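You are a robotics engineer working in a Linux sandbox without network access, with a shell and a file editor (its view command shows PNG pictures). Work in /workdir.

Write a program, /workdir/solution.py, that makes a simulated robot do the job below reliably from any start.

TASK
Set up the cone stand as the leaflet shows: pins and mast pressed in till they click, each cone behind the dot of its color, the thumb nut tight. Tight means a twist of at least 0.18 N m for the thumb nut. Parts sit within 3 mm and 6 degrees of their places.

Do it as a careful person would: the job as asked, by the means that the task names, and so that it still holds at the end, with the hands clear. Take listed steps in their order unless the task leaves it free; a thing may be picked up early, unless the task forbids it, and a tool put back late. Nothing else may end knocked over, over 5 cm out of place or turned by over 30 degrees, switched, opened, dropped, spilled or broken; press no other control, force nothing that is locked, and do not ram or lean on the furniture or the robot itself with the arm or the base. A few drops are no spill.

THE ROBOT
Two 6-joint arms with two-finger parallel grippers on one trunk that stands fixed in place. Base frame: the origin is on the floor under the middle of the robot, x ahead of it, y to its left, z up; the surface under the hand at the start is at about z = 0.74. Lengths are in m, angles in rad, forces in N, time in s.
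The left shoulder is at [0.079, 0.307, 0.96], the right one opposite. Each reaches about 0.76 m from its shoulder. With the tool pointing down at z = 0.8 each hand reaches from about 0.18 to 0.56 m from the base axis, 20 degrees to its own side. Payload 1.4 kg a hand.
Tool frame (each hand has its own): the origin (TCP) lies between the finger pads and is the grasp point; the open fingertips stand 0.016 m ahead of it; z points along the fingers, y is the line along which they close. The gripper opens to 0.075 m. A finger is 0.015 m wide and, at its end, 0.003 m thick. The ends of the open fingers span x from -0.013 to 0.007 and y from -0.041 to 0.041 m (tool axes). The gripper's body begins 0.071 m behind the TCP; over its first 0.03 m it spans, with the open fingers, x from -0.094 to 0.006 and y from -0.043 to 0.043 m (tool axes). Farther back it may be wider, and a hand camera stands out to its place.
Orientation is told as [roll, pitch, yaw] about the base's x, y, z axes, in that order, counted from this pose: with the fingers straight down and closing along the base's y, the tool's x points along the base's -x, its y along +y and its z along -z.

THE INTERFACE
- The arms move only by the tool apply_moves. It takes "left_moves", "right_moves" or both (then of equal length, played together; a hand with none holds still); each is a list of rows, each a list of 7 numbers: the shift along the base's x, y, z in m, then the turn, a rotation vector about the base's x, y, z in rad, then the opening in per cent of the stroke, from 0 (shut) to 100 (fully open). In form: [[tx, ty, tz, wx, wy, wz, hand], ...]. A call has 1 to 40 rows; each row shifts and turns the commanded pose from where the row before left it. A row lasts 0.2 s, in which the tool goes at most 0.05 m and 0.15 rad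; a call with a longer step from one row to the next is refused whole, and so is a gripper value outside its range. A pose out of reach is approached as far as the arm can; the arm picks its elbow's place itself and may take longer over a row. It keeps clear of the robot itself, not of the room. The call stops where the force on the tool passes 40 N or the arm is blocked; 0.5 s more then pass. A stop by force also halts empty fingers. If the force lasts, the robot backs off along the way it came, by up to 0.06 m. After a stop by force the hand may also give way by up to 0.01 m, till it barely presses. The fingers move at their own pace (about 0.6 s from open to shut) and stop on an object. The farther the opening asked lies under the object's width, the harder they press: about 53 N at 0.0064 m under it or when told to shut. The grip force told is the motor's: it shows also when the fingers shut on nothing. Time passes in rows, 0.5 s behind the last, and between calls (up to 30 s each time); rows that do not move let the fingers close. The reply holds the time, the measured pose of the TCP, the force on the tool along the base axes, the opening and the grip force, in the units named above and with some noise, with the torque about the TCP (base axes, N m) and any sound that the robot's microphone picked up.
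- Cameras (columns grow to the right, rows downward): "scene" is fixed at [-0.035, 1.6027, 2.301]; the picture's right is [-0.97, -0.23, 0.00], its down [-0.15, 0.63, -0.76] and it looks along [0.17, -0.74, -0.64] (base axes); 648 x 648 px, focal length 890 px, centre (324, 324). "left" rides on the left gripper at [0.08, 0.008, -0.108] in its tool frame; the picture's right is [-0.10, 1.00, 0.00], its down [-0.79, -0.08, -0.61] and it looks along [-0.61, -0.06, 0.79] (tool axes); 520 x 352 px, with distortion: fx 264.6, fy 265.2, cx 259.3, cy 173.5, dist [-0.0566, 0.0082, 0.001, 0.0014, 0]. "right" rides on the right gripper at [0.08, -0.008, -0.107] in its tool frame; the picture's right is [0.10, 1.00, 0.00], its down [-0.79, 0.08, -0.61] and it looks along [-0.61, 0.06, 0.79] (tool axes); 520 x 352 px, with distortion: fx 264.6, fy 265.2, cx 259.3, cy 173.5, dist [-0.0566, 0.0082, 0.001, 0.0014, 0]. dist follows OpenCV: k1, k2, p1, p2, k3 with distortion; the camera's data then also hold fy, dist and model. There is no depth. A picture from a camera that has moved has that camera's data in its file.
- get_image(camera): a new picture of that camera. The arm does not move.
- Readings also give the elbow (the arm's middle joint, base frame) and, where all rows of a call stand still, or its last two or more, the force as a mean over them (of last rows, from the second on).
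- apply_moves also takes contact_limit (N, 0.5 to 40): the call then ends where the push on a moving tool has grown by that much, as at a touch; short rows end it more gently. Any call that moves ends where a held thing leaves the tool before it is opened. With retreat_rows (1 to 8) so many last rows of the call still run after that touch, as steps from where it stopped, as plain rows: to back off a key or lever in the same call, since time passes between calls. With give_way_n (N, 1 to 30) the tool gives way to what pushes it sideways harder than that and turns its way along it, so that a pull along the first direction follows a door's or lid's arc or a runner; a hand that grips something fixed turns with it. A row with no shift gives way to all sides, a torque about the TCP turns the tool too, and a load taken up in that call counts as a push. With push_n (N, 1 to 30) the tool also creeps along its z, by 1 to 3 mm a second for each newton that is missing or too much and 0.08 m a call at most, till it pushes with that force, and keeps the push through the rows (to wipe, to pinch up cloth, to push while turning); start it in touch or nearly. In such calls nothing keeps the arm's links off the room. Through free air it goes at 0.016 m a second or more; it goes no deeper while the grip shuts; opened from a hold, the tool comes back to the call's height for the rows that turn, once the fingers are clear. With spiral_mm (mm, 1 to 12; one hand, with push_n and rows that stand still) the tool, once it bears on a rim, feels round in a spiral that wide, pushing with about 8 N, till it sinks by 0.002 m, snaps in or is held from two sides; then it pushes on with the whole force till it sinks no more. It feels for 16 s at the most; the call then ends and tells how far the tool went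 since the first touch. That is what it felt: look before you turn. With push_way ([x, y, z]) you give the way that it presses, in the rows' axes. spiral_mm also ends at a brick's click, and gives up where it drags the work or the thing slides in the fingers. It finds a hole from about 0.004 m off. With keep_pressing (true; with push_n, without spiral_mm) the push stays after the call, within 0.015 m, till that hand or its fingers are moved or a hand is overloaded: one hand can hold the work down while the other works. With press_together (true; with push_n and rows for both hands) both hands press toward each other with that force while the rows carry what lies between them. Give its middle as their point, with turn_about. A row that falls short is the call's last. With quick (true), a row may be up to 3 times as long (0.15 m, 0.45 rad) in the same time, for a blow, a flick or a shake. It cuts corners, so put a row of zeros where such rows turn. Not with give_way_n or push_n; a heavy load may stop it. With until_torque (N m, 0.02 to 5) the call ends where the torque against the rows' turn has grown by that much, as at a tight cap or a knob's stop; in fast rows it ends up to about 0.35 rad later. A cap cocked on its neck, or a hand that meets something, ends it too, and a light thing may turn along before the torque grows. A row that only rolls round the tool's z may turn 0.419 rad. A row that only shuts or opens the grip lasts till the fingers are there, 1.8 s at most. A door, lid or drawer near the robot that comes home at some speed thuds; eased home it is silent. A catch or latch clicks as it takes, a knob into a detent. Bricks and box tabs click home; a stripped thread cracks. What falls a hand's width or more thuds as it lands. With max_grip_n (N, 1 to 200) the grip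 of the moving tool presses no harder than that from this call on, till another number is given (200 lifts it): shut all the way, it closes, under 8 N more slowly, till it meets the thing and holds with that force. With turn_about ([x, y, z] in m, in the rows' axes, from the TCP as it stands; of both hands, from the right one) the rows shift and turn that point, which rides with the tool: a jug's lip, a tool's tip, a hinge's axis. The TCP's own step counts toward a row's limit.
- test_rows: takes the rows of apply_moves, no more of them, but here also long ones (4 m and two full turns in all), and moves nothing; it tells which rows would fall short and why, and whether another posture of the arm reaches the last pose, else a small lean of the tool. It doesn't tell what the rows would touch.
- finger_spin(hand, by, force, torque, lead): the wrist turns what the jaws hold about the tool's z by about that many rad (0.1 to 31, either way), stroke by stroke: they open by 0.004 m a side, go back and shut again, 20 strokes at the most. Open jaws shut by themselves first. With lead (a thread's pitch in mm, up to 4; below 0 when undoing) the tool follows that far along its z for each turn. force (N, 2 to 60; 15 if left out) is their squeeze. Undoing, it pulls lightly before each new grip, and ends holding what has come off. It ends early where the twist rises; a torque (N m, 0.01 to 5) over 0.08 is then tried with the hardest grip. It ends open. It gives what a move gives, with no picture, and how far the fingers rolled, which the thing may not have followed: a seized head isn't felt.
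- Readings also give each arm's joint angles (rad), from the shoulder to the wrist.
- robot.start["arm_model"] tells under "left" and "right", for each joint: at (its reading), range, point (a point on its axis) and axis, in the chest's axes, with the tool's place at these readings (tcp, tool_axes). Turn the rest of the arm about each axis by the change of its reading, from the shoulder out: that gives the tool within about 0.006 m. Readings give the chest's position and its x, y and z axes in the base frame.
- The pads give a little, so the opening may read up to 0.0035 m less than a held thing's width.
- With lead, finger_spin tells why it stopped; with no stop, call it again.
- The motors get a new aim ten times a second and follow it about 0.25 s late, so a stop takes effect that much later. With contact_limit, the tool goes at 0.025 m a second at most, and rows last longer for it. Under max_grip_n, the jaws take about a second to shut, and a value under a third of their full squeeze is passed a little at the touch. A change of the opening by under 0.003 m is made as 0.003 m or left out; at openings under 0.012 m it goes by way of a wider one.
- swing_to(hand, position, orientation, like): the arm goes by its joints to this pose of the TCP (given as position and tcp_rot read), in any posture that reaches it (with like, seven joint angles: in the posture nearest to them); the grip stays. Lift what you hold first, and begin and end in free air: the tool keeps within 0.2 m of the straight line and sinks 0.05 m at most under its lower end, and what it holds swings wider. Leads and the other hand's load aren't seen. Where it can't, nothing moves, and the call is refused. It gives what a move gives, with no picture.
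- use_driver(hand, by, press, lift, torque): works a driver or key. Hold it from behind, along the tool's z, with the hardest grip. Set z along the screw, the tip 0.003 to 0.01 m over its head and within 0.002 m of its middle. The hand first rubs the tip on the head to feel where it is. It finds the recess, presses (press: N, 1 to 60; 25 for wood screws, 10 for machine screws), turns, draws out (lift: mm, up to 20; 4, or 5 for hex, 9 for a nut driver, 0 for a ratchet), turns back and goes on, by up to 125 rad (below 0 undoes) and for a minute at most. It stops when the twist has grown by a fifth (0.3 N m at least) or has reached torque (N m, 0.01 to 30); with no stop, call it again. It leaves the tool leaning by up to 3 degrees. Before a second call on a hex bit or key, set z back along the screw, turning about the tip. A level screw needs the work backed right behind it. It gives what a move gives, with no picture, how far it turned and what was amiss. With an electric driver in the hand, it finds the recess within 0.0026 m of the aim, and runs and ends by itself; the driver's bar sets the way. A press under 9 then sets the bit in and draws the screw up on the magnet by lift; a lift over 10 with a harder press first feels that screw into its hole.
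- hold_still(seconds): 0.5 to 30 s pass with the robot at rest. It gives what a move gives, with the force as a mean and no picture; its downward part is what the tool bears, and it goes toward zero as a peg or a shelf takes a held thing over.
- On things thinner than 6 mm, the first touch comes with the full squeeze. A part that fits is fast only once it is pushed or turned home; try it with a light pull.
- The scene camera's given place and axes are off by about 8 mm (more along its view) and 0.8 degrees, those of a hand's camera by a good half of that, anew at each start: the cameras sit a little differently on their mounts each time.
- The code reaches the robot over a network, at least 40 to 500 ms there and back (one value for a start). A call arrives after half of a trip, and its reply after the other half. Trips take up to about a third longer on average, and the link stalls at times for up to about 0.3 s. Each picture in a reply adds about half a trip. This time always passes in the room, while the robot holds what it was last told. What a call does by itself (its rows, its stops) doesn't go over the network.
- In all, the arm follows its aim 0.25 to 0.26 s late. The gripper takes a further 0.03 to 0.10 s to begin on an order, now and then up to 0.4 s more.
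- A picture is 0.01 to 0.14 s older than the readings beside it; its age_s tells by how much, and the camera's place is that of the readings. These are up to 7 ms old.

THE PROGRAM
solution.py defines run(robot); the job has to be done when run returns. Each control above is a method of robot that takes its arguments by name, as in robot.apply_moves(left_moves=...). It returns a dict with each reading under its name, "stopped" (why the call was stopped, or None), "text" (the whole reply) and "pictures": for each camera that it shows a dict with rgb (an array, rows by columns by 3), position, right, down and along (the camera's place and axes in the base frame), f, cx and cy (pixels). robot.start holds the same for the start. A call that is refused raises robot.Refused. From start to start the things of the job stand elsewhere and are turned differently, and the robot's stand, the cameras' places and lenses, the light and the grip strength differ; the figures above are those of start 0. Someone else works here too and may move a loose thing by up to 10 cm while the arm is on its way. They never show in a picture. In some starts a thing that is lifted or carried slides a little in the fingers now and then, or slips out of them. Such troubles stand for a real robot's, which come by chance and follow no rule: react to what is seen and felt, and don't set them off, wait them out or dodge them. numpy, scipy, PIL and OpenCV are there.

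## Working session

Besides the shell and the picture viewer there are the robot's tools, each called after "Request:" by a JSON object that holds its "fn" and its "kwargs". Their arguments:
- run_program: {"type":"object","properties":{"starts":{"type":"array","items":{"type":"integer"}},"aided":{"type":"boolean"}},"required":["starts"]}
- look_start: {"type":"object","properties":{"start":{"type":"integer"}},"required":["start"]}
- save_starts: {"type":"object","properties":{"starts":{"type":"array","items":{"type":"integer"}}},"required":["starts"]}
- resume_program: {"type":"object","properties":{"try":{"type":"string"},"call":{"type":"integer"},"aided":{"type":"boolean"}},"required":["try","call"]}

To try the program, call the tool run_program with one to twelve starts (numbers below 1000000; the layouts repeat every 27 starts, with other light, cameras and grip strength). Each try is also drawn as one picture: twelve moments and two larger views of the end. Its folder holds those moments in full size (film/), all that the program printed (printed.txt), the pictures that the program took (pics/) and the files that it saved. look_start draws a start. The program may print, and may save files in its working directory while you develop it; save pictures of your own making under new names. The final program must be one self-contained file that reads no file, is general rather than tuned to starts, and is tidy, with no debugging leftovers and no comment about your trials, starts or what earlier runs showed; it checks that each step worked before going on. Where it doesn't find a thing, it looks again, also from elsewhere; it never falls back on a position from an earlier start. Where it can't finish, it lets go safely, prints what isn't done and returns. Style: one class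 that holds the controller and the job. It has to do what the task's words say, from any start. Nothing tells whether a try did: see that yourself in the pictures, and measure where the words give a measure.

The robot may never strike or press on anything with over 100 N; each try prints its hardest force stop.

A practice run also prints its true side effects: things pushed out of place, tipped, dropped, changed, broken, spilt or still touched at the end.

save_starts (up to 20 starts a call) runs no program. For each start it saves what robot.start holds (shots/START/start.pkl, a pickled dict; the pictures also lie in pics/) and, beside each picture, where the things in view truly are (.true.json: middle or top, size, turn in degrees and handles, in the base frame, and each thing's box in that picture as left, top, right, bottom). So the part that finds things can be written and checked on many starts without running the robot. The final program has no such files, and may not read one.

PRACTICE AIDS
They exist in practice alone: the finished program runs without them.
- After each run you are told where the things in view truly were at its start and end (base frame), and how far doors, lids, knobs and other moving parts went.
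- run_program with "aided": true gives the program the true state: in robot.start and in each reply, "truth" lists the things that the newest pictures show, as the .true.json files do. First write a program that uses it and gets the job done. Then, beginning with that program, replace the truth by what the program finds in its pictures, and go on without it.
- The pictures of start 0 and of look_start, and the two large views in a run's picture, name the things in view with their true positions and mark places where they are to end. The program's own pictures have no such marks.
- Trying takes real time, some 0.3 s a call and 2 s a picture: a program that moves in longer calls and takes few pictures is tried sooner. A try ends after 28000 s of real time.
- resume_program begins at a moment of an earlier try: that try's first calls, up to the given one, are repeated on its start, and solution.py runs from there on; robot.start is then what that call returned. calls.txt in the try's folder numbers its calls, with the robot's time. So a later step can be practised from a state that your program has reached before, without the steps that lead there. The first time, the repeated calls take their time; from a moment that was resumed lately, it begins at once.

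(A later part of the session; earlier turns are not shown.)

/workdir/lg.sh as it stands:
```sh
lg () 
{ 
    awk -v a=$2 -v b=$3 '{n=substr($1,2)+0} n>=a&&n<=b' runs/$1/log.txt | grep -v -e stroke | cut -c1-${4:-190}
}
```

Request:
{"fn": "run_program", "kwargs": {"starts": [366,393,420,447,474,370,397,424,451,337,364,276]}}

```text
start 366: the program ran to its end; ended at 1661 s after 1056 calls; force stops 1, the hardest at 40 N; side effects: none; picture: runs/043_start366/film.png
truly, at the start (base frame, m): cone stand base middle [0.567, -0.075, 0.762], turned -88.0 degrees; cone holder middle [0.507, 0.469, 0.755], turned 81.0 degrees; yellow thread cone middle [0.62, -0.428, 0.791], turned 114.0 degrees; cone holder middle [0.463, 0.241, 0.763], turned -9.0 degrees; green thread cone middle [0.545, -0.318, 0.791], turned -93.0 degrees; cone holder middle [0.743, 0.249, 0.755], turned 92.0 degrees; red thread cone middle [0.527, -0.452, 0.791], turned -93.0 degrees; cone holder middle [0.471, 0.125, 0.763], turned -109.0 degrees; blue thread cone middle [0.638, -0.281, 0.791], turned 125.0 degrees; thread guide bar middle [0.433, -0.5, 0.756], turned 78.0 degrees; spool pin middle [0.536, 0.325, 0.793], turned -90.0 degrees; spool pin middle [0.536, 0.265, 0.793], turned -90.0 degrees; spool pin middle [0.536, 0.205, 0.793], turned -90.0 degrees; spool pin middle [0.536, 0.145, 0.793], turned -90.0 degrees; square mast middle [0.616, 0.265, 0.843], turned -90.0 degrees; thumb nut middle [0.594, 0.164, 0.755], turned 119.0 degrees
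truly, at the end (base frame, m): cone stand base middle [0.402, -0.08, 0.762], turned -90.0 degrees; cone holder middle [0.385, 0.028, 0.776], turned 41.0 degrees; yellow thread cone middle [0.385, 0.026, 0.807], turned 170.0 degrees; green thread cone middle [0.387, -0.044, 0.807], turned 12.0 degrees; red thread cone middle [0.387, -0.116, 0.807], turned -19.0 degrees; cone holder middle [0.386, -0.043, 0.776], turned -47.0 degrees; blue thread cone middle [0.388, -0.189, 0.807], turned -174.0 degrees; thread guide bar middle [0.445, -0.079, 0.931], turned -87.0 degrees; square mast middle [0.445, -0.079, 0.856], turned -180.0 degrees; thumb nut middle [0.445, -0.079, 0.947], turned 78.0 degrees; cone stand thread parts board middle [0.546, -0.393, 0.744], turned -93.0 degrees
Trouble: there is no room to take the holder that way.
Trouble: the holder does not show in the fingers.
The cone stand is set up.

start 393: the program ran to its end; ended at 2118 s after 1027 calls; force stops 0; side effects: none; picture: runs/043_start393/film.png
truly, at the start (base frame, m): cone stand base middle [0.567, -0.076, 0.762], turned -88.0 degrees; cone holder middle [0.507, 0.468, 0.755], turned 81.0 degrees; yellow thread cone middle [0.62, -0.428, 0.791], turned 114.0 degrees; cone holder middle [0.463, 0.241, 0.763], turned -9.0 degrees; green thread cone middle [0.545, -0.318, 0.791], turned -93.0 degrees; cone holder middle [0.743, 0.249, 0.755], turned 92.0 degrees; red thread cone middle [0.527, -0.452, 0.791], turned -93.0 degrees; cone holder middle [0.471, 0.125, 0.763], turned -109.0 degrees; blue thread cone middle [0.638, -0.281, 0.791], turned 125.0 degrees; thread guide bar middle [0.433, -0.5, 0.756], turned 78.0 degrees; spool pin middle [0.536,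 0.325, 0.793], turned -90.0 degrees; spool pin middle [0.536, 0.265, 0.793], turned -90.0 degrees; spool pin middle [0.536, 0.205, 0.793], turned -90.0 degrees; spool pin middle [0.536, 0.145, 0.793], turned -90.0 degrees; square mast middle [0.616, 0.265, 0.843], turned -90.0 degrees; thumb nut middle [0.594, 0.164, 0.755], turned 119.0 degrees
truly, at the end (base frame, m): cone stand base middle [0.403, -0.079, 0.762], turned -89.0 degrees; cone holder middle [0.385, 0.028, 0.776], turned 16.0 degrees; yellow thread cone middle [0.386, 0.028, 0.807], turned 158.0 degrees; green thread cone middle [0.386, -0.045, 0.807], turned 24.0 degrees; red thread cone middle [0.389, -0.117, 0.807], turned -30.0 degrees; cone holder middle [0.387, -0.044, 0.776], turned -75.0 degrees; blue thread cone middle [0.39, -0.188, 0.807], turned -179.0 degrees; thread guide bar middle [0.446, -0.079, 0.931], turned -89.0 degrees; square mast middle [0.446, -0.078, 0.856], turned -179.0 degrees; thumb nut middle [0.446, -0.078, 0.947], turned 89.0 degrees; cone stand thread parts board middle [0.545, -0.393, 0.744], turned -93.0 degrees
Trouble: the holder has been moved.
Trouble: the holder has been moved.
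Trouble: there is no room to take the holder that way.
Trouble: the fingers did not close on the holder.
Trouble: there is no room to take the holder that way.
Trouble: a pose is out of the left arm's reach.
Trouble: the nut has been moved.
The cone stand is set up.

start 420: the program ran to its end; ended at 1764 s after 945 calls; force stops 1, the hardest at 40 N; side effects: none; picture: runs/043_start420/film.png
truly, at the start (base frame, m): cone stand base middle [0.567, -0.076, 0.762], turned -88.0 degrees; cone holder middle [0.507, 0.468, 0.755], turned 81.0 degrees; yellow thread cone middle [0.62, -0.428, 0.791], turned 114.0 degrees; cone holder middle [0.463, 0.241, 0.763], turned -9.0 degrees; green thread cone middle [0.545, -0.318, 0.791], turned -93.0 degrees; cone holder middle [0.743, 0.249, 0.755], turned 92.0 degrees; red thread cone middle [0.527, -0.452, 0.791], turned -93.0 degrees; cone holder middle [0.471, 0.125, 0.763], turned -109.0 degrees; blue thread cone middle [0.638, -0.281, 0.791], turned 125.0 degrees; thread guide bar middle [0.433, -0.5, 0.756], turned 78.0 degrees; spool pin middle [0.536, 0.325, 0.793], turned -90.0 degrees; spool pin middle [0.536, 0.265, 0.793], turned -90.0 degrees; spool pin middle [0.536, 0.205, 0.793], turned -90.0 degrees; spool pin middle [0.536, 0.145, 0.793], turned -90.0 degrees; square mast middle [0.616, 0.265, 0.843], turned -90.0 degrees; thumb nut middle [0.594, 0.164, 0.755], turned 119.0 degrees
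truly, at the end (base frame, m): cone stand base middle [0.397, -0.081, 0.762], turned -90.0 degrees; yellow thread cone middle [0.381, 0.026, 0.807], turned 177.0 degrees; green thread cone middle [0.38, -0.046, 0.807], turned 10.0 degrees; red thread cone middle [0.383, -0.118, 0.807], turned -37.0 degrees; cone holder middle [0.381, 0.027, 0.776], turned -123.0 degrees; blue thread cone middle [0.383, -0.189, 0.807], turned -176.0 degrees; thread guide bar middle [0.44, -0.08, 0.931], turned -86.0 degrees; square mast middle [0.44, -0.08, 0.856], turned -179.0 degrees; thumb nut middle [0.44, -0.08, 0.947], turned 92.0 degrees; cone stand thread parts board middle [0.545, -0.393, 0.744], turned -93.0 degrees
Trouble: the holder has been moved.
Trouble: there is no room to take the holder that way.
Trouble: the fingers did not close on the holder.
The cone stand is set up.

start 447: the program ran to its end; ended at 1432 s after 859 calls; force stops 1, the hardest at 40 N; side effects: none; picture: runs/043_start447/film.png
truly, at the start (base frame, m): cone stand base middle [0.567, -0.076, 0.762], turned -88.0 degrees; cone holder middle [0.507, 0.468, 0.755], turned 81.0 degrees; yellow thread cone middle [0.62, -0.428, 0.791], turned 114.0 degrees; cone holder middle [0.463, 0.241, 0.763], turned -9.0 degrees; green thread cone middle [0.545, -0.318, 0.791], turned -93.0 degrees; cone holder middle [0.743, 0.249, 0.755], turned 92.0 degrees; red thread cone middle [0.527, -0.452, 0.791], turned -93.0 degrees; cone holder middle [0.471, 0.125, 0.763], turned -109.0 degrees; blue thread cone middle [0.638, -0.281, 0.791], turned 125.0 degrees; thread guide bar middle [0.433, -0.5, 0.756], turned 78.0 degrees; spool pin middle [0.536, 0.325, 0.793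], turned -90.0 degrees; spool pin middle [0.536, 0.265, 0.793], turned -90.0 degrees; spool pin middle [0.536, 0.205, 0.793], turned -90.0 degrees; spool pin middle [0.536, 0.145, 0.793], turned -90.0 degrees; square mast middle [0.616, 0.265, 0.843], turned -90.0 degrees; thumb nut middle [0.594, 0.164, 0.755], turned 119.0 degrees
truly, at the end (base frame, m): cone stand base middle [0.406, -0.081, 0.762], turned -90.0 degrees; cone holder middle [0.39, 0.027, 0.776], turned 40.0 degrees; yellow thread cone middle [0.389, 0.028, 0.807], turned 178.0 degrees; green thread cone middle [0.39, -0.046, 0.807], turned 9.0 degrees; cone holder middle [0.391, -0.189, 0.776], turned 6.0 degrees; red thread cone middle [0.391, -0.118, 0.807], turned -16.0 degrees; blue thread cone middle [0.392, -0.19, 0.807], turned -180.0 degrees; thread guide bar middle [0.449, -0.081, 0.931], turned -86.0 degrees; square mast middle [0.449, -0.081, 0.856], turned -180.0 degrees; thumb nut middle [0.449, -0.081, 0.947], turned 64.0 degrees; cone stand thread parts board middle [0.545, -0.393, 0.744], turned -93.0 degrees
The cone stand is set up.

start 474: the program ran to its end; ended at 1683 s after 910 calls; force stops 0; side effects: none; picture: runs/043_start474/film.png
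truly, at the start (base frame, m): cone stand base middle [0.567, -0.076, 0.762], turned -88.0 degrees; cone holder middle [0.507, 0.468, 0.755], turned 81.0 degrees; yellow thread cone middle [0.62, -0.428, 0.791], turned 114.0 degrees; cone holder middle [0.463, 0.241, 0.763], turned -9.0 degrees; green thread cone middle [0.545, -0.318, 0.791], turned -93.0 degrees; cone holder middle [0.743, 0.249, 0.755], turned 92.0 degrees; red thread cone middle [0.527, -0.452, 0.791], turned -93.0 degrees; cone holder middle [0.471, 0.125, 0.763], turned -109.0 degrees; blue thread cone middle [0.638, -0.281, 0.791], turned 125.0 degrees; thread guide bar middle [0.433, -0.5, 0.756], turned 78.0 degrees; spool pin middle [0.536, 0.325, 0.793], turned -90.0 degrees; spool pin middle [0.536, 0.265, 0.793], turned -90.0 degrees; spool pin middle [0.536, 0.205, 0.793], turned -90.0 degrees; spool pin middle [0.536, 0.145, 0.793], turned -90.0 degrees; square mast middle [0.616, 0.265, 0.843], turned -90.0 degrees; thumb nut middle [0.594, 0.164, 0.755], turned 119.0 degrees
truly, at the end (base frame, m): cone stand base middle [0.404, -0.082, 0.762], turned -89.0 degrees; cone holder middle [0.386, 0.026, 0.776], turned -5.0 degrees; yellow thread cone middle [0.387, 0.026, 0.807], turned 175.0 degrees; green thread cone middle [0.387, -0.047, 0.807], turned 25.0 degrees; red thread cone middle [0.389, -0.119, 0.807], turned -15.0 degrees; blue thread cone middle [0.392, -0.191, 0.807], turned -165.0 degrees; thread guide bar middle [0.447, -0.081, 0.931], turned -86.0 degrees; square mast middle [0.447, -0.081, 0.856], turned -179.0 degrees; thumb nut middle [0.447, -0.081, 0.947], turned 78.0 degrees; cone stand thread parts board middle [0.545, -0.393, 0.744], turned -93.0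 degrees
Trouble: there is no room to take the holder that way.
Trouble: there is no room to take the holder that way.
The cone stand is set up.

start 370: the program ran to its end; ended at 1472 s after 898 calls; force stops 0; side effects: none; picture: runs/043_start370/film.png
truly, at the start (base frame, m): cone stand base middle [0.57, -0.073, 0.762], turned -93.0 degrees; cone holder middle [0.452, 0.162, 0.763], turned -156.0 degrees; yellow thread cone middle [0.559, -0.44, 0.791], turned 42.0 degrees; cone holder middle [0.702, 0.04, 0.755], turned 145.0 degrees; green thread cone middle [0.472, -0.281, 0.791], turned -164.0 degrees; cone holder middle [0.37, -0.006, 0.755], turned 85.0 degrees; red thread cone middle [0.477, -0.463, 0.791], turned -88.0 degrees; cone holder middle [0.382, -0.165, 0.755], turned -70.0 degrees; blue thread cone middle [0.563, -0.308, 0.791], turned -110.0 degrees; thread guide bar middle [0.378, -0.454, 0.756], turned -90.0 degrees; spool pin middle [0.536, 0.325, 0.793], turned -90.0 degrees; spool pin middle [0.536, 0.265, 0.793], turned -90.0 degrees; spool pin middle [0.536, 0.205, 0.793], turned -90.0 degrees; spool pin middle [0.536, 0.145, 0.793], turned -90.0 degrees; square mast middle [0.616, 0.265, 0.843], turned -90.0 degrees; thumb nut middle [0.611, 0.165, 0.755], turned -90.0 degrees
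truly, at the end (base frame, m): cone stand base middle [0.405, -0.076, 0.762], turned -94.0 degrees; yellow thread cone middle [0.397, 0.032, 0.807], turned 94.0 degrees; cone holder middle [0.382, -0.183, 0.776], turned 91.0 degrees; green thread cone middle [0.392, -0.039, 0.807], turned -89.0 degrees; cone holder middle [0.391, -0.039, 0.776], turned 79.0 degrees; red thread cone middle [0.387, -0.11, 0.807], turned -4.0 degrees; cone holder middle [0.396, 0.033, 0.776], turned -35.0 degrees; blue thread cone middle [0.382, -0.184, 0.807], turned -58.0 degrees; thread guide bar middle [0.447, -0.079, 0.931], turned 87.0 degrees; square mast middle [0.448, -0.079, 0.856], turned 177.0 degrees; thumb nut middle [0.448, -0.079, 0.947], turned -142.0 degrees; cone stand thread parts board middle [0.489, -0.403, 0.744], turned -88.0 degrees
The cone stand is set up.

start 397: the program ran to its end; ended at 1772 s after 1007 calls; force stops 0; side effects: none; picture: runs/043_start397/film.png
truly, at the start (base frame, m): cone stand base middle [0.57, -0.073, 0.762], turned -93.0 degrees; cone holder middle [0.452, 0.162, 0.763], turned -156.0 degrees; yellow thread cone middle [0.559, -0.44, 0.791], turned 42.0 degrees; cone holder middle [0.702, 0.04, 0.755], turned 145.0 degrees; green thread cone middle [0.472, -0.281, 0.791], turned -164.0 degrees; cone holder middle [0.37, -0.006, 0.755], turned 85.0 degrees; red thread cone middle [0.477, -0.463, 0.791], turned -88.0 degrees; cone holder middle [0.382, -0.165, 0.755], turned -70.0 degrees; blue thread cone middle [0.563, -0.308, 0.791], turned -110.0 degrees; thread guide bar middle [0.378, -0.454, 0.756], turned -90.0 degrees; spool pin middle [0.536, 0.325, 0.793], turned -90.0 degrees; spool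 pin middle [0.536, 0.265, 0.793], turned -90.0 degrees; spool pin middle [0.536, 0.205, 0.793], turned -90.0 degrees; spool pin middle [0.536, 0.145, 0.793], turned -90.0 degrees; square mast middle [0.616, 0.265, 0.843], turned -90.0 degrees; thumb nut middle [0.611, 0.165, 0.755], turned -90.0 degrees
truly, at the end (base frame, m): cone stand base middle [0.402, -0.078, 0.762], turned -95.0 degrees; yellow thread cone middle [0.396, 0.031, 0.807], turned 98.0 degrees; cone holder middle [0.377, -0.185, 0.776], turned 120.0 degrees; green thread cone middle [0.388, -0.042, 0.807], turned -95.0 degrees; red thread cone middle [0.383, -0.113, 0.807], turned -4.0 degrees; blue thread cone middle [0.377, -0.185, 0.807], turned -53.0 degrees; thread guide bar middle [0.445, -0.081, 0.931], turned 90.0 degrees; square mast middle [0.445, -0.081, 0.856], turned 176.0 degrees; thumb nut middle [0.445, -0.081, 0.947], turned -155.0 degrees; cone stand thread parts board middle [0.489, -0.403, 0.744], turned -88.0 degrees
Trouble: there is no room to take the holder that way.
The cone stand is set up.

start 424: the program ran to its end; ended at 2805 s after 1570 calls; force stops 0; side effects: cs bar is still touched; picture: runs/043_start424/film.png
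truly, at the start (base frame, m): cone stand base middle [0.57, -0.073, 0.762], turned -93.0 degrees; cone holder middle [0.452, 0.162, 0.763], turned -156.0 degrees; yellow thread cone middle [0.559, -0.44, 0.791], turned 42.0 degrees; cone holder middle [0.702, 0.04, 0.755], turned 145.0 degrees; green thread cone middle [0.472, -0.281, 0.791], turned -164.0 degrees; cone holder middle [0.37, -0.006, 0.755], turned 85.0 degrees; red thread cone middle [0.477, -0.463, 0.791], turned -88.0 degrees; cone holder middle [0.382, -0.165, 0.755], turned -70.0 degrees; blue thread cone middle [0.563, -0.308, 0.791], turned -110.0 degrees; thread guide bar middle [0.378, -0.454, 0.756], turned -90.0 degrees; spool pin middle [0.536, 0.325, 0.793], turned -90.0 degrees; spool pin middle [0.536, 0.265, 0.793], turned -90.0 degrees; spool pin middle [0.536, 0.205, 0.793], turned -90.0 degrees; spool pin middle [0.536, 0.145, 0.793], turned -90.0 degrees; square mast middle [0.616, 0.265, 0.843], turned -90.0 degrees; thumb nut middle [0.611, 0.165, 0.755], turned -90.0 degrees
truly, at the end (base frame, m): cone stand base middle [0.407, -0.074, 0.762], turned -94.0 degrees; cone holder middle [0.394, -0.037, 0.776], turned 144.0 degrees; yellow thread cone middle [0.398, 0.035, 0.807], turned 100.0 degrees; cone holder middle [0.384, -0.181, 0.776], turned 82.0 degrees; green thread cone middle [0.395, -0.037, 0.807], turned -94.0 degrees; cone holder middle [0.399, 0.035, 0.776], turned 111.0 degrees; red thread cone middle [0.389, -0.109, 0.807], turned -1.0 degrees; cone holder middle [0.389, -0.109, 0.776], turned -18.0 degrees; blue thread cone middle [0.385, -0.182, 0.807], turned -60.0 degrees; thread guide bar middle [0.449, -0.077, 0.963], turned 87.0 degrees; square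 mast middle [0.45, -0.077, 0.856], turned 176.0 degrees; thumb nut middle [0.611, 0.165, 0.755], turned -90.0 degrees; cone stand pin parts board middle [0.516, 0.235, 0.759], turned -90.0 degrees; cone stand thread parts board middle [0.489, -0.403, 0.744], turned -88.0 degrees; leaflet middle [0.87, -0.049, 0.873], turned -92.0 degrees
Trouble: there is no room to take the holder that way.
Trouble: the bar has left the fingers.
Trouble: the bar does not go in.
Trouble: the bar does not go in.

start 451: the program ran to its end; ended at 1650 s after 985 calls; force stops 1, the hardest at 40 N; side effects: none; picture: runs/043_start451/film.png
truly, at the start (base frame, m): cone stand base middle [0.57, -0.073, 0.762], turned -93.0 degrees; cone holder middle [0.452, 0.162, 0.763], turned -156.0 degrees; yellow thread cone middle [0.559, -0.44, 0.791], turned 42.0 degrees; cone holder middle [0.702, 0.04, 0.755], turned 145.0 degrees; green thread cone middle [0.472, -0.281, 0.791], turned -164.0 degrees; cone holder middle [0.37, -0.006, 0.755], turned 85.0 degrees; red thread cone middle [0.477, -0.463, 0.791], turned -88.0 degrees; cone holder middle [0.382, -0.165, 0.755], turned -70.0 degrees; blue thread cone middle [0.563, -0.308, 0.791], turned -110.0 degrees; thread guide bar middle [0.378, -0.454, 0.756], turned -90.0 degrees; spool pin middle [0.536, 0.325, 0.793], turned -90.0 degrees; spool pin middle [0.536, 0.265, 0.793], turned -90.0 degrees; spool pin middle [0.536, 0.205, 0.793], turned -90.0 degrees; spool pin middle [0.536, 0.145, 0.793], turned -90.0 degrees; square mast middle [0.616, 0.265, 0.843], turned -90.0 degrees; thumb nut middle [0.611, 0.165, 0.755], turned -90.0 degrees
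truly, at the end (base frame, m): cone stand base middle [0.403, -0.075, 0.762], turned -94.0 degrees; yellow thread cone middle [0.396, 0.033, 0.807], turned 89.0 degrees; green thread cone middle [0.389, -0.038, 0.807], turned -91.0 degrees; cone holder middle [0.395, 0.034, 0.776], turned 50.0 degrees; red thread cone middle [0.383, -0.111, 0.807], turned -2.0 degrees; blue thread cone middle [0.379, -0.182, 0.807], turned -51.0 degrees; thread guide bar middle [0.445, -0.078, 0.931], turned 85.0 degrees; square mast middle [0.446, -0.078, 0.856], turned 176.0 degrees; thumb nut middle [0.446, -0.078, 0.947], turned -127.0 degrees; cone stand thread parts board middle [0.489, -0.403, 0.744], turned -88.0 degrees
Trouble: the holder has left the fingers.
The cone stand is set up.

start 337: the program ran to its end; ended at 1592 s after 1027 calls; force stops 0; side effects: none; picture: runs/043_start337/film.png
truly, at the start (base frame, m): cone stand base middle [0.551, -0.037, 0.762], turned -90.0 degrees; cone holder middle [0.527, 0.444, 0.76], turned -133.0 degrees; yellow thread cone middle [0.601, -0.415, 0.791], turned -90.0 degrees; cone holder middle [0.36, 0.337, 0.759], turned 109.0 degrees; green thread cone middle [0.511, -0.27, 0.791], turned -90.0 degrees; cone holder middle [0.667, 0.273, 0.759], turned -87.0 degrees; red thread cone middle [0.501, -0.405, 0.791], turned -90.0 degrees; cone holder middle [0.418, -0.113, 0.755], turned 131.0 degrees; blue thread cone middle [0.608, -0.275, 0.791], turned 167.0 degrees; thread guide bar middle [0.359, -0.323, 0.748], turned 89.0 degrees; spool pin middle [0.548, 0.379, 0.793], turned -101.0 degrees; spool pin middle [0.537, 0.32, 0.793], turned -101.0 degrees; spool pin middle [0.526,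 0.261, 0.793], turned -101.0 degrees; spool pin middle [0.515, 0.202, 0.793], turned -101.0 degrees; square mast middle [0.616, 0.305, 0.843], turned -101.0 degrees; thumb nut middle [0.592, 0.208, 0.755], turned -101.0 degrees
truly, at the end (base frame, m): cone stand base middle [0.405, -0.041, 0.762], turned -91.0 degrees; yellow thread cone middle [0.392, 0.067, 0.807], turned -32.0 degrees; green thread cone middle [0.39, -0.007, 0.807], turned -18.0 degrees; cone holder middle [0.387, -0.149, 0.776], turned -70.0 degrees; red thread cone middle [0.388, -0.077, 0.807], turned -3.0 degrees; blue thread cone middle [0.388, -0.149, 0.807], turned -139.0 degrees; thread guide bar middle [0.448, -0.042, 0.931], turned 88.0 degrees; spool pin middle [0.386, -0.149, 0.79], turned -153.0 degrees; square mast middle [0.448, -0.042, 0.856], turned -91.0 degrees; thumb nut middle [0.448, -0.042, 0.947], turned -140.0 degrees; cone stand thread parts board middle [0.516, -0.345, 0.744], turned -90.0 degrees; cone stand pin parts board middle [0.512, 0.294, 0.759], turned -101.0 degrees
Trouble: there is no room to take the holder that way.
Trouble: there is no room to take the holder that way.
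Trouble: the holder has left the fingers.
The cone stand is set up.

start 364: the program ran to its end; ended at 1720 s after 902 calls; force stops 0; side effects: none; picture: runs/043_start364/film.png
truly, at the start (base frame, m): cone stand base middle [0.551, -0.037, 0.762], turned -90.0 degrees; cone holder middle [0.527, 0.444, 0.76], turned -133.0 degrees; yellow thread cone middle [0.601, -0.415, 0.791], turned -90.0 degrees; cone holder middle [0.36, 0.337, 0.759], turned 109.0 degrees; green thread cone middle [0.511, -0.27, 0.791], turned -90.0 degrees; cone holder middle [0.667, 0.273, 0.759], turned -87.0 degrees; red thread cone middle [0.501, -0.405, 0.791], turned -90.0 degrees; cone holder middle [0.418, -0.113, 0.755], turned 131.0 degrees; blue thread cone middle [0.608, -0.275, 0.791], turned 167.0 degrees; thread guide bar middle [0.359, -0.323, 0.748], turned 89.0 degrees; spool pin middle [0.548, 0.379, 0.793], turned -101.0 degrees; spool pin middle [0.537, 0.32, 0.793], turned -101.0 degrees; spool pin middle [0.526, 0.261, 0.793], turned -101.0 degrees; spool pin middle [0.515, 0.202, 0.793], turned -101.0 degrees; square mast middle [0.616, 0.305, 0.843], turned -101.0 degrees; thumb nut middle [0.592, 0.208, 0.755], turned -101.0 degrees
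truly, at the end (base frame, m): cone stand base middle [0.627, -0.045, 0.762], turned -105.0 degrees; cone holder middle [0.64, 0.063, 0.776], turned 111.0 degrees; yellow thread cone middle [0.64, 0.063, 0.807], turned -14.0 degrees; green thread cone middle [0.622, -0.006, 0.807], turned -59.0 degrees; red thread cone middle [0.603, -0.076, 0.807], turned -40.0 degrees; cone holder middle [0.583, -0.145, 0.776], turned 128.0 degrees; blue thread cone middle [0.584, -0.146, 0.807], turned -152.0 degrees; thread guide bar middle [0.359, -0.323, 0.748], turned 89.0 degrees; square mast middle [0.615, 0.305, 0.843], turned -101.0 degrees; thumb nut middle [0.353, 0.091, 0.747], turned -126.0 degrees; cone stand pin parts board middle [0.512, 0.294, 0.759], turned -101.0 degrees; cone stand thread parts board middle [0.516, -0.345, 0.744], turned -90.0 degrees
Trouble: there is no way to take the mast.
Trouble: there is no way to take the mast.
Trouble: there is no way to take the mast.
Trouble: there is no way to take the mast.
Trouble: there is no way to take the mast.
Trouble: there is no way to take the mast.
Trouble: there is no way to take the mast.
Trouble: there is no way to take the mast.
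Trouble: there is no way to take the mast.

start 276: the program ran to its end; ended at 1461 s after 783 calls; force stops 0; side effects: none; picture: runs/043_start276/film.png
truly, at the start (base frame, m): cone stand base middle [0.406, 0.02, 0.762], turned -90.0 degrees; cone holder middle [0.229, 0.504, 0.755], turned -150.0 degrees; yellow thread cone middle [0.457, -0.376, 0.791], turned 76.0 degrees; cone holder middle [0.266, 0.053, 0.755], turned -160.0 degrees; green thread cone middle [0.361, -0.222, 0.791], turned -90.0 degrees; cone holder middle [0.253, 0.271, 0.763], turned -123.0 degrees; red thread cone middle [0.35, -0.357, 0.791], turned -90.0 degrees; cone holder middle [0.533, 0.358, 0.755], turned -143.0 degrees; blue thread cone middle [0.473, -0.264, 0.791], turned 64.0 degrees; thread guide bar middle [0.213, -0.387, 0.753], turned 101.0 degrees; spool pin middle [0.386, 0.425, 0.793], turned -90.0 degrees; spool pin middle [0.386, 0.365, 0.793], turned -90.0 degrees; spool pin middle [0.386, 0.305, 0.793], turned -90.0 degrees; spool pin middle [0.386, 0.245, 0.793], turned -90.0 degrees; square mast middle [0.466, 0.365, 0.843], turned -90.0 degrees; thumb nut middle [0.461, 0.265, 0.755], turned -90.0 degrees
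truly, at the end (base frame, m): cone stand base middle [0.406, 0.02, 0.762], turned -90.0 degrees; cone holder middle [0.391, 0.128, 0.776], turned 119.0 degrees; yellow thread cone middle [0.391, 0.128, 0.807], turned 139.0 degrees; green thread cone middle [0.392, 0.055, 0.807], turned -34.0 degrees; red thread cone middle [0.39, -0.017, 0.807], turned -1.0 degrees; thread guide bar middle [0.449, 0.02, 0.931], turned -91.0 degrees; square mast middle [0.449, 0.02, 0.856], turned -90.0 degrees; thumb nut middle [0.449, 0.02, 0.947], turned -125.0 degrees; cone stand pin parts board middle [0.366, 0.335, 0.759], turned -90.0 degrees; cone stand thread parts board middle [0.365, -0.297, 0.744], turned -90.0 degrees
The cone stand is set up.
```

```bash
cd /workdir; grep -n "GRASP\|TROUBLE\|PULL\|  base\|DELIVER\|drag" runs/043_start364/log.txt | cut -c1-190 | head -70
```

```text
2:[65 t134]   base  [626.1 -46.3 740. ] yaw -15.3 tilt 0.0
22:[65 t134] GRASP holder  left az 30 lean 28 follow 1 roll 0 past 0 ease 0.80 [ 414.  -113.2  741.9] yaw -89.9 tilt 0.2
28:[77 t152] DELIVER holder None [412. 236. 748.] yaw 0.0 tilt 0.0
40:[86 t166] PULL [626.1 -46.3 740. ] yaw -15.3 tilt 0.0 -> [395.  -39.3 740. ] yaw -15.3 tilt 0.0
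41:[86 t166]   base [626.1 -46.3 740. ] yaw -15.3 tilt 0.0
42:[86 t166] GRASP pin  left az 15 lean 50 follow 1 roll 0 past 0 ease 0.62 [536.2 319.2 748.7] yaw -10.4 tilt 0.6
56:[98 t182] DELIVER pin base [601.2 -76.8 749. ] yaw -15.3 tilt 0.0
87:[125 t232] GRASP pin  right az 30 lean 32 follow 1 roll 0 past 0 ease 0.07 [600.6 -76.  753. ] yaw -15.4 tilt 0.0
97:[143 t264] GRASP pin  left az 15 lean 50 follow 1 roll 0 past 0 ease 0.70 [549.5 378.3 748.9] yaw -10.5 tilt 0.1
111:[158 t288] DELIVER pin base [619.8  -7.4 749. ] yaw -15.5 tilt 0.0
335:[346 t670] GRASP pin  left az 0 lean 44 follow 1 roll 0 past 0 ease 0.77 [527.1 259.3 748.8] yaw -10.6 tilt 0.5
349:[359 t692] DELIVER pin base [639.2  61.9 749. ] yaw -15.5 tilt 0.0
377:[383 t736] GRASP pin  left az 0 lean 38 follow 1 roll 0 past 0 ease 0.06 [639.4  62.6 753. ] yaw -15.6 tilt 0.0
386:[401 t764] GRASP pin  right az 60 lean 50 follow 1 roll 0 past 0 ease 0.32 [512.7 200.5 749.3] yaw -11.0 tilt 0.4
400:[415 t794] DELIVER pin base [ 581.3 -145.8  749. ] yaw -15.6 tilt 0.0
436:[445 t856] GRASP pin  right az 30 lean 25 follow 1 roll 0 past 0 ease 0.08 [ 580.8 -146.   753. ] yaw -15.6 tilt 0.0
446:[463 t886] GRASP holder  left az 150 lean 46 follow 1 roll 0 past 0 ease 0.51 [359.6 338.1 744.2] yaw -90.5 tilt 9.5
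452:[476 t911] DELIVER holder base [620.   -7.3 761. ] yaw -15.5 tilt 0.0
470:[497 t942] GRASP holder  left az 150 lean 46 follow 1 roll 0 past 0 ease 0.55 [524.2 440.2 743.4] yaw -89.4 tilt 11.5
476:[510 t967] DELIVER holder base [638.6  62.6 761. ] yaw -15.4 tilt 0.0
498:[534 t1008] GRASP holder  right az 60 lean 46 follow 1 roll 0 past 0 ease 0.55 [414.2 236.2 745.1] yaw 0.3 tilt 2.3
504:[548 t1034] DELIVER holder base [ 581.4 -145.5  761. ] yaw -15.4 tilt 0.0
525:[568 t1068] GRASP holder  left az 105 lean 46 follow 1 roll 17 past 0 ease 0.08 [664.4 274.5 743.1] yaw -90.2 tilt 9.3
531:[582 t1103] DELIVER holder base [600.4 -76.2 761. ] yaw -15.5 tilt 0.0
552:[606 t1141] GRASP cone green right az 90 lean 48 follow 1 roll 0 past 0 ease 0.51 [ 508.7 -269.5  746.5] yaw -90.0 tilt 0.6
560:[618 t1167] DELIVER cone base [619.3  -7.3 764.5] yaw -15.4 tilt 0.0
586:[646 t1215] GRASP cone red right az 75 lean 42 follow 1 roll 0 past 0 ease 0.65 [ 496.6 -405.5  746.8] yaw -90.4 tilt 0.2
593:[659 t1240] DELIVER cone base [600.  -76.9 764.5] yaw -15.6 tilt 0.0
617:[685 t1287] GRASP cone blue right az 90 lean 36 follow 1 roll 0 past 0 ease 0.71 [ 616.7 -274.4  746.2] yaw -90.2 tilt 0.5
624:[701 t1314] DELIVER cone base [ 580.6 -146.1  764.5] yaw -15.6 tilt 0.0
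643:[723 t1348] GRASP cone yellow right az 75 lean 30 follow 1 roll 0 past 0 ease 0.35 [ 602.3 -418.9  747.2] yaw -90.6 tilt 1.1
650:[736 t1392] DELIVER cone None [352. -88. 740.] yaw 0.0 tilt 0.0
663:[745 t1407] GRASP cone yellow left az 300 lean 48 follow 1 roll 0 past 0 ease 0.35 [352.6 -86.5 741. ] yaw 0.7 tilt 0.2
671:[759 t1455] DELIVER cone base [639.1  61.9 764.5] yaw -15.5 tilt 0.0
694:[782 t1498] GRASP nut  left az 75 lean 20 follow 1 roll 0 past 0 ease 0.99 [592.8 208.1 744.7] yaw -90.1 tilt 1.1
700:[793 t1520] DELIVER nut None [352.  92. 740.] yaw 0.0 tilt 0.0
711:[802 t1533] TROUBLE RuntimeError('there is no way to take the mast') ['fit_next:2537', 'take:2137']
714:[814 t1555] TROUBLE RuntimeError('there is no way to take the mast') ['fit_next:2537', 'take:2137']
717:[825 t1575] TROUBLE RuntimeError('there is no way to take the mast') ['fit_next:2537', 'take:2137']
720:[836 t1596] TROUBLE RuntimeError('there is no way to take the mast') ['fit_next:2537', 'take:2137']
723:[847 t1617] TROUBLE RuntimeError('there is no way to take the mast') ['fit_next:2537', 'take:2137']
726:[858 t1637] TROUBLE RuntimeError('there is no way to take the mast') ['fit_next:2537', 'take:2137']
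729:[869 t1658] TROUBLE RuntimeError('there is no way to take the mast') ['fit_next:2537', 'take:2137']
732:[880 t1678] TROUBLE RuntimeError('there is no way to take the mast') ['fit_next:2537', 'take:2137']
735:[891 t1699] TROUBLE RuntimeError('there is no way to take the mast') ['fit_next:2537', 'take:2137']
738:[902 t1720] TROUBLE RuntimeError('there is no way to take the mast') ['fit_next:2537', 'take:2137']
```

```bash
cd /workdir && grep -n "GRASP bar\|TROUBLE\|DELIVER bar\|checkpoint" runs/043_start424/log.txt | cut -c1-190 | tail -16
```

```text
420:[472 t783] checkpoint 10_cone call 472 cpu 146
451:[505 t839] checkpoint 11_cone call 505 cpu 156
478:[535 t886] checkpoint 12_cone call 535 cpu 167
504:[566 t933] checkpoint 13_cone call 566 cpu 173
533:[598 t981] checkpoint 14_mast call 598 cpu 179
588:[653 t1085] checkpoint 15_mast call 653 cpu 201
603:[672 t1117] checkpoint 16_bar call 672 cpu 203
604:[672 t1117] GRASP bar  right az 270 lean 30 follow 1 roll 0 past 0 ease 0.39 [ 380.8 -455.   746.5] yaw 0.1 tilt 15.9
610:[684 t1134] DELIVER bar mast [448.5 -76.5 923. ] yaw -3.9 tilt 0.0
612:[685 t1138] TROUBLE RuntimeError('the bar has left the fingers') ['fit_next:2544', 'deliver:2693', 'deliver:2193', 'travel:1315', 'follow:1195', 'check_hold:2555']
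617:[707 t1171] GRASP bar  right az 270 lean 30 follow 1 roll 0 past 0 ease 0.74 [ 484.3 -376.   748.8] yaw 14.3 tilt 0.2
624:[719 t1218] DELIVER bar mast [448.5 -76.5 923. ] yaw -4.0 tilt 0.0
934:[1049 t1805] TROUBLE RuntimeError('the bar does not go in') ['fit_next:2544', 'deliver:2693', 'deliver:2194', 'insert:2259']
936:[1057 t1826] DELIVER bar mast [448.5 -76.5 923. ] yaw -4.0 tilt 0.0
1221:[1347 t2358] TROUBLE RuntimeError('the bar does not go in') ['fit_next:2544', 'deliver:2693', 'deliver:2194', 'insert:2259']
1223:[1355 t2380] DELIVER bar mast [448.5 -76.4 923. ] yaw -4.1 tilt 0.0
```

```bash
cd /workdir && . ./lg.sh; lg 043_start424 672 790 170 | head -90
```

```text
[672 t1117] confirm mast [0.86] [-0.1 -0.  -0.9 -0.   0.5 -0.3]
[672 t1117]   placed True 
[672 t1117] checkpoint 16_bar call 672 cpu 203
[672 t1117] GRASP bar  right az 270 lean 30 follow 1 roll 0 past 0 ease 0.39 [ 380.8 -455.   746.5] yaw 0.1 tilt 15.9
[675 t1124]   fit sight bar 0.92 d [-5.  -4.1  0.5] z 747.0 tilt 1.0
[677 t1126]   fit sight bar 0.96 d [0.6 2.1 1.4] z 748.4 tilt 1.3
[679 t1128]   fit sight bar 0.90 d [-0.5 -0.  -0.4] z 748.0 tilt 1.7
[682 t1133]   shut 21.8
[684 t1134] measure bar [0.86] marks 0/0 grip [-0.1 -0.5  0.2 -0.2  0.7  0. ]
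[684 t1134] DELIVER bar mast [448.5 -76.5 923. ] yaw -3.9 tilt 0.0
[685 t1138]    >> stopped in row 9 (right hand): the held thing left the tool; the commanded pose is now the measured one
[685 t1138] TROUBLE RuntimeError('the bar has left the fingers') ['fit_next:2544', 'deliver:2693', 'deliver:2193', 'travel:1315', 'follow:1195', 'check_hold:2555']
[685 t1138] recover
[701 t1162]   fit find_lost bar 0.04 d [ 2.3 -2.1  0.1] z 923.1 tilt 0.3
[701 t1162]   fit find_lost bar 0.82 d [ 1.9 -4.1 -2. ] z 746.0 tilt 2.2
[707 t1171]   inspect bar [([0.86, 0.85, 0.8], 359), ([0.38, 0.42, 0.93], -76), ([0.53, 0.57, 0.8], 28)]
[707 t1171] GRASP bar  right az 270 lean 30 follow 1 roll 0 past 0 ease 0.74 [ 484.3 -376.   748.8] yaw 14.3 tilt 0.2
[710 t1207]   fit sight bar 0.79 d [0.6 6.8 0.6] z 749.5 tilt 13.2
[712 t1209]   fit sight bar 0.74 d [-5.1  6.1  1.2] z 750.7 tilt 1.3
[714 t1212]   fit sight bar 0.77 d [ 1.9 -5.6 -2.6] z 748.1 tilt 1.2
[717 t1216]   shut 21.8
[719 t1218]    wide [0.66] [0.68] [  0.1 -11.5  -1.9   0.7   0.2   0. ]
[719 t1218] measure bar [0.66] marks 0/0 grip [-0.1  0.3  0.6  0.1  0.2  0.3]
[719 t1218] DELIVER bar mast [448.5 -76.5 923. ] yaw -4.0 tilt 0.0
[720 t1228]   lookouts [array([-27.6, 267. , 119.8]), array([-264.7,  118.4,   80.8])] 1.21
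[723 t1233]    wide [0.91, 0.58] [0.93, 0.56] [ 0.1 -1.1  0.   0.  -0.4 -0. ]
[723 t1233] measure bar [0.91, 0.58] marks 82/100 grip [ 0.1 -1.5 -2.7  0.5 -1.4 -0.1]
[723 t1233]     at [ 0.2  0.  61.1] 
[730 t1246]    wide [0.81, 0.53, 0.57] [0.84, 0.69, 0.59] [-0.2 -9.4 -0.7  0.4 -0.2 -0.1]
[730 t1246] measure bar [0.81, 0.53, 0.57] marks 195/236 grip [0.9 1.1 0.4 0.2 3.3 0.3]
[730 t1246]     at [-0.9 -1.7 30. ] 
[737 t1260]    wide [0.34, 0.81, 0.65] [0.73, 0.33, 0.62] [ 4.4 -9.1 -3.1  0.6 -2.6 -0.1]
[737 t1260] measure bar [0.34, 0.81, 0.65] marks 200/238 grip [-4.   1.  -0.2  0.1  0.7 -0.1]
[737 t1260]     at [ 4.1 -1.7 30.1] 
[745 t1275]    wide [0.82, 0.5, 0.66] [0.37, 0.75, 0.66] [-0.7 -9.1 -3.2  0.6 -2.9 -0.2]
[745 t1275] measure bar [0.82, 0.5, 0.66] marks 184/224 grip [ 4.4  0.1  1.  -0.1  0.5  0.1]
[745 t1275]     at [-4.2 -0.6 32.3] 
[752 t1289]    wide [0.54, 0.8, 0.65] [0.75, 0.41, 0.64] [ -0.9 -10.4  -3.6   0.6  -4.   -0.4]
[752 t1289] measure bar [0.54, 0.8, 0.65] marks 185/221 grip [0.8 1.5 0.  0.1 0.4 0.1]
[752 t1289]     at [-0.4 -1.5 29.4] 
[753 t1293]   press 0 w0.0 aim 21.4 at [-1.4  0.8 28.5] rot [-0.3  0.6 -0.2] F [5.2 1.8 6.6]
[754 t1295]   press 2 w0.8 aim 20.5 at [ 0.1 -0.7 27.8] rot [-0.9  0.5 -0.4] F [ 7.5  2.6 10.2]
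[756 t1295]    moving right [1.1 0.6 1.1]
[758 t1296]    wide [0.8, 0.59] [0.84, 0.5] [-0.5 -5.6 -0.2  0.2 -0.4 -0.2]
[758 t1296] measure bar [0.8, 0.59] marks 80/89 grip [-4.4 -3.6  0.4 -0.2  0.1 -0.6]
[758 t1296]     at [ 3.7  3.4 27.7] 
[763 t1305]    wide [0.45, 0.48, 0.66] [0.48, 0.59, 0.67] [ 0.3 -7.5  0.3  0.2 -1.   0. ]
[763 t1305] measure bar [0.45, 0.48, 0.66] marks 179/217 grip [ 3.   0.8 -2.3  0.  -2.3  0.5]
[763 t1305]     at [-3.6 -1.5 27.8] 
[769 t1317]    wide [0.53, 0.81, 0.63] [0.56, 0.87, 0.61] [ -0.1 -12.3  -0.3   0.2   0.9  -0.2]
[769 t1317] measure bar [0.53, 0.81, 0.63] marks 181/219 grip [1.4 3.  1.8 0.1 1.1 0.2]
[769 t1317]     at [-1.3 -2.6 33.8] 
[775 t1328]    wide [0.8, 0.55, 0.58] [0.81, 0.58, 0.44] [-0.2 -9.3 -0.3  0.4 -0.1 -0.4]
[775 t1328] measure bar [0.8, 0.55, 0.58] marks 184/215 grip [-0.3  0.7  0.2 -0.1 -0.8 -0.3]
[775 t1328]     at [-0.1 -0.2 30.8] 
[776 t1332]   press 0 w0.0 aim 22.8 at [-0.6  1.2 28. ] rot [-0.5  0.2 -0.1] F [8.1 1.6 5. ]
[777 t1334]   press 2 w0.8 aim 20.0 at [ 0.8 -0.2 27.9] rot [-0.6  0.5 -0.3] F [-0.7 -0.2  4.8]
[779 t1334]    wide [0.54, 0.64] [0.59, 0.66] [-0.4 -3.1 -0.9  0.1 -0.3  0. ]
[779 t1334] measure bar [0.54, 0.64] marks 105/128 grip [-0.2 -1.7 -1.1 -0.8 -0.9  0. ]
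[779 t1334]     at [ 1.1  1.6 26.8] 
[782 t1342]   press 0 w0.0 aim 24.1 at [ 0.4 -0.3 27.2] rot [-0.4  0.   0.1] F [9.6 3.6 5.3]
[783 t1344]   press 2 w0.8 aim 19.2 at [-0.1  0.6 27.2] rot [-0.7  1.  -0.3] F [-7.5 -1.5 -0.6]
[785 t1344]    moving right [0.2 1.  0.9]
[787 t1345]    wide [0.53, 0.66] [0.53, 0.66] [ 0.3 -1.6  0.9  0.1  1.  -0. ]
[787 t1345] measure bar [0.53, 0.66] marks 97/124 grip [-0.1  1.8  1.5 -0.  -0.5  0.1]
[787 t1345]     at [-0.  -1.2 28.7] 
```

```bash
cd /workdir && cat vw.py | head -30; python3 vw.py "043_start424:[705,707,712,714,719,729,730,737]" 1.0 400 8 3 2>&1 | tail -3
```

```text
from off import *
# vw.py "RUN:[calls] RUN:[calls]" scale radius z cols: held part (red, as believed before the measure) in the shots taken at these calls
sc=float(sys.argv[2]) if len(sys.argv)>2 else 1;rad=int(sys.argv[3]) if len(sys.argv)>3 else 0;z=float(sys.argv[4])/1000 if len(sys.argv)>4 else 0;ims=[]
for item in sys.argv[1].split():
  run,sel=item.split(':');sel=eval(sel);L=load(run)['shots'];s=from_cp(sorted(glob.glob(f'runs/{run}/cp_*'))[0])
  for r in L:
    if r['n'] not in sel: continue
    sh=at_shot(s,r);items=[];c=carry(s.tool(sh.hand),(0,0,0));hid=None
    for p in s.parts:
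        if p.hand:
            items.append((s.tool(p.hand)@p.grip,OUTLINES[p.kind],(0,0,255)));c=carry(items[-1][0],UP*z)
            if p.hand is not sh.hand: p.frame=items[-1][0];hid=s.masked(sh,p)
        elif p.frame is not None and carry(inverse(sh.camera),place_of(p.frame))[2]>.03 and p.kind in r['tag']:
            items.append((p.frame,outline_of(p),(0,255,0)))
            if rad and not any(q.hand for q in s.parts): c=carry(p.frame,UP*z)
    if os.environ.get('MASK'):
        hid=sh.hidden if hid is None else hid;e=(hid>0)&~(cv2.erode(hid,np.ones((3,3),np.uint8))>0);sh.rgb[e]=sh.rgb[e]//2+(127,127,0)
    m=draw(sh,items,sc,(*project(sh,c),rad) if rad else None,hid);cv2.putText(m,f"{run[9:]}:{r['n']} {r['hand']} {r['tag']}",(4,16),0,.5,(0,255,255),1);ims.append(m)
mont(ims,'v/a.png',int(sys.argv[5]) if len(sys.argv)>5 else 3)
```

```bash
cd /workdir && python3 vw.py "043_start424:[679,705,707,712,714,719,728,730,737]" 1.1 0 8 3 2>&1 | tail -3
```

```text
(no output)
```

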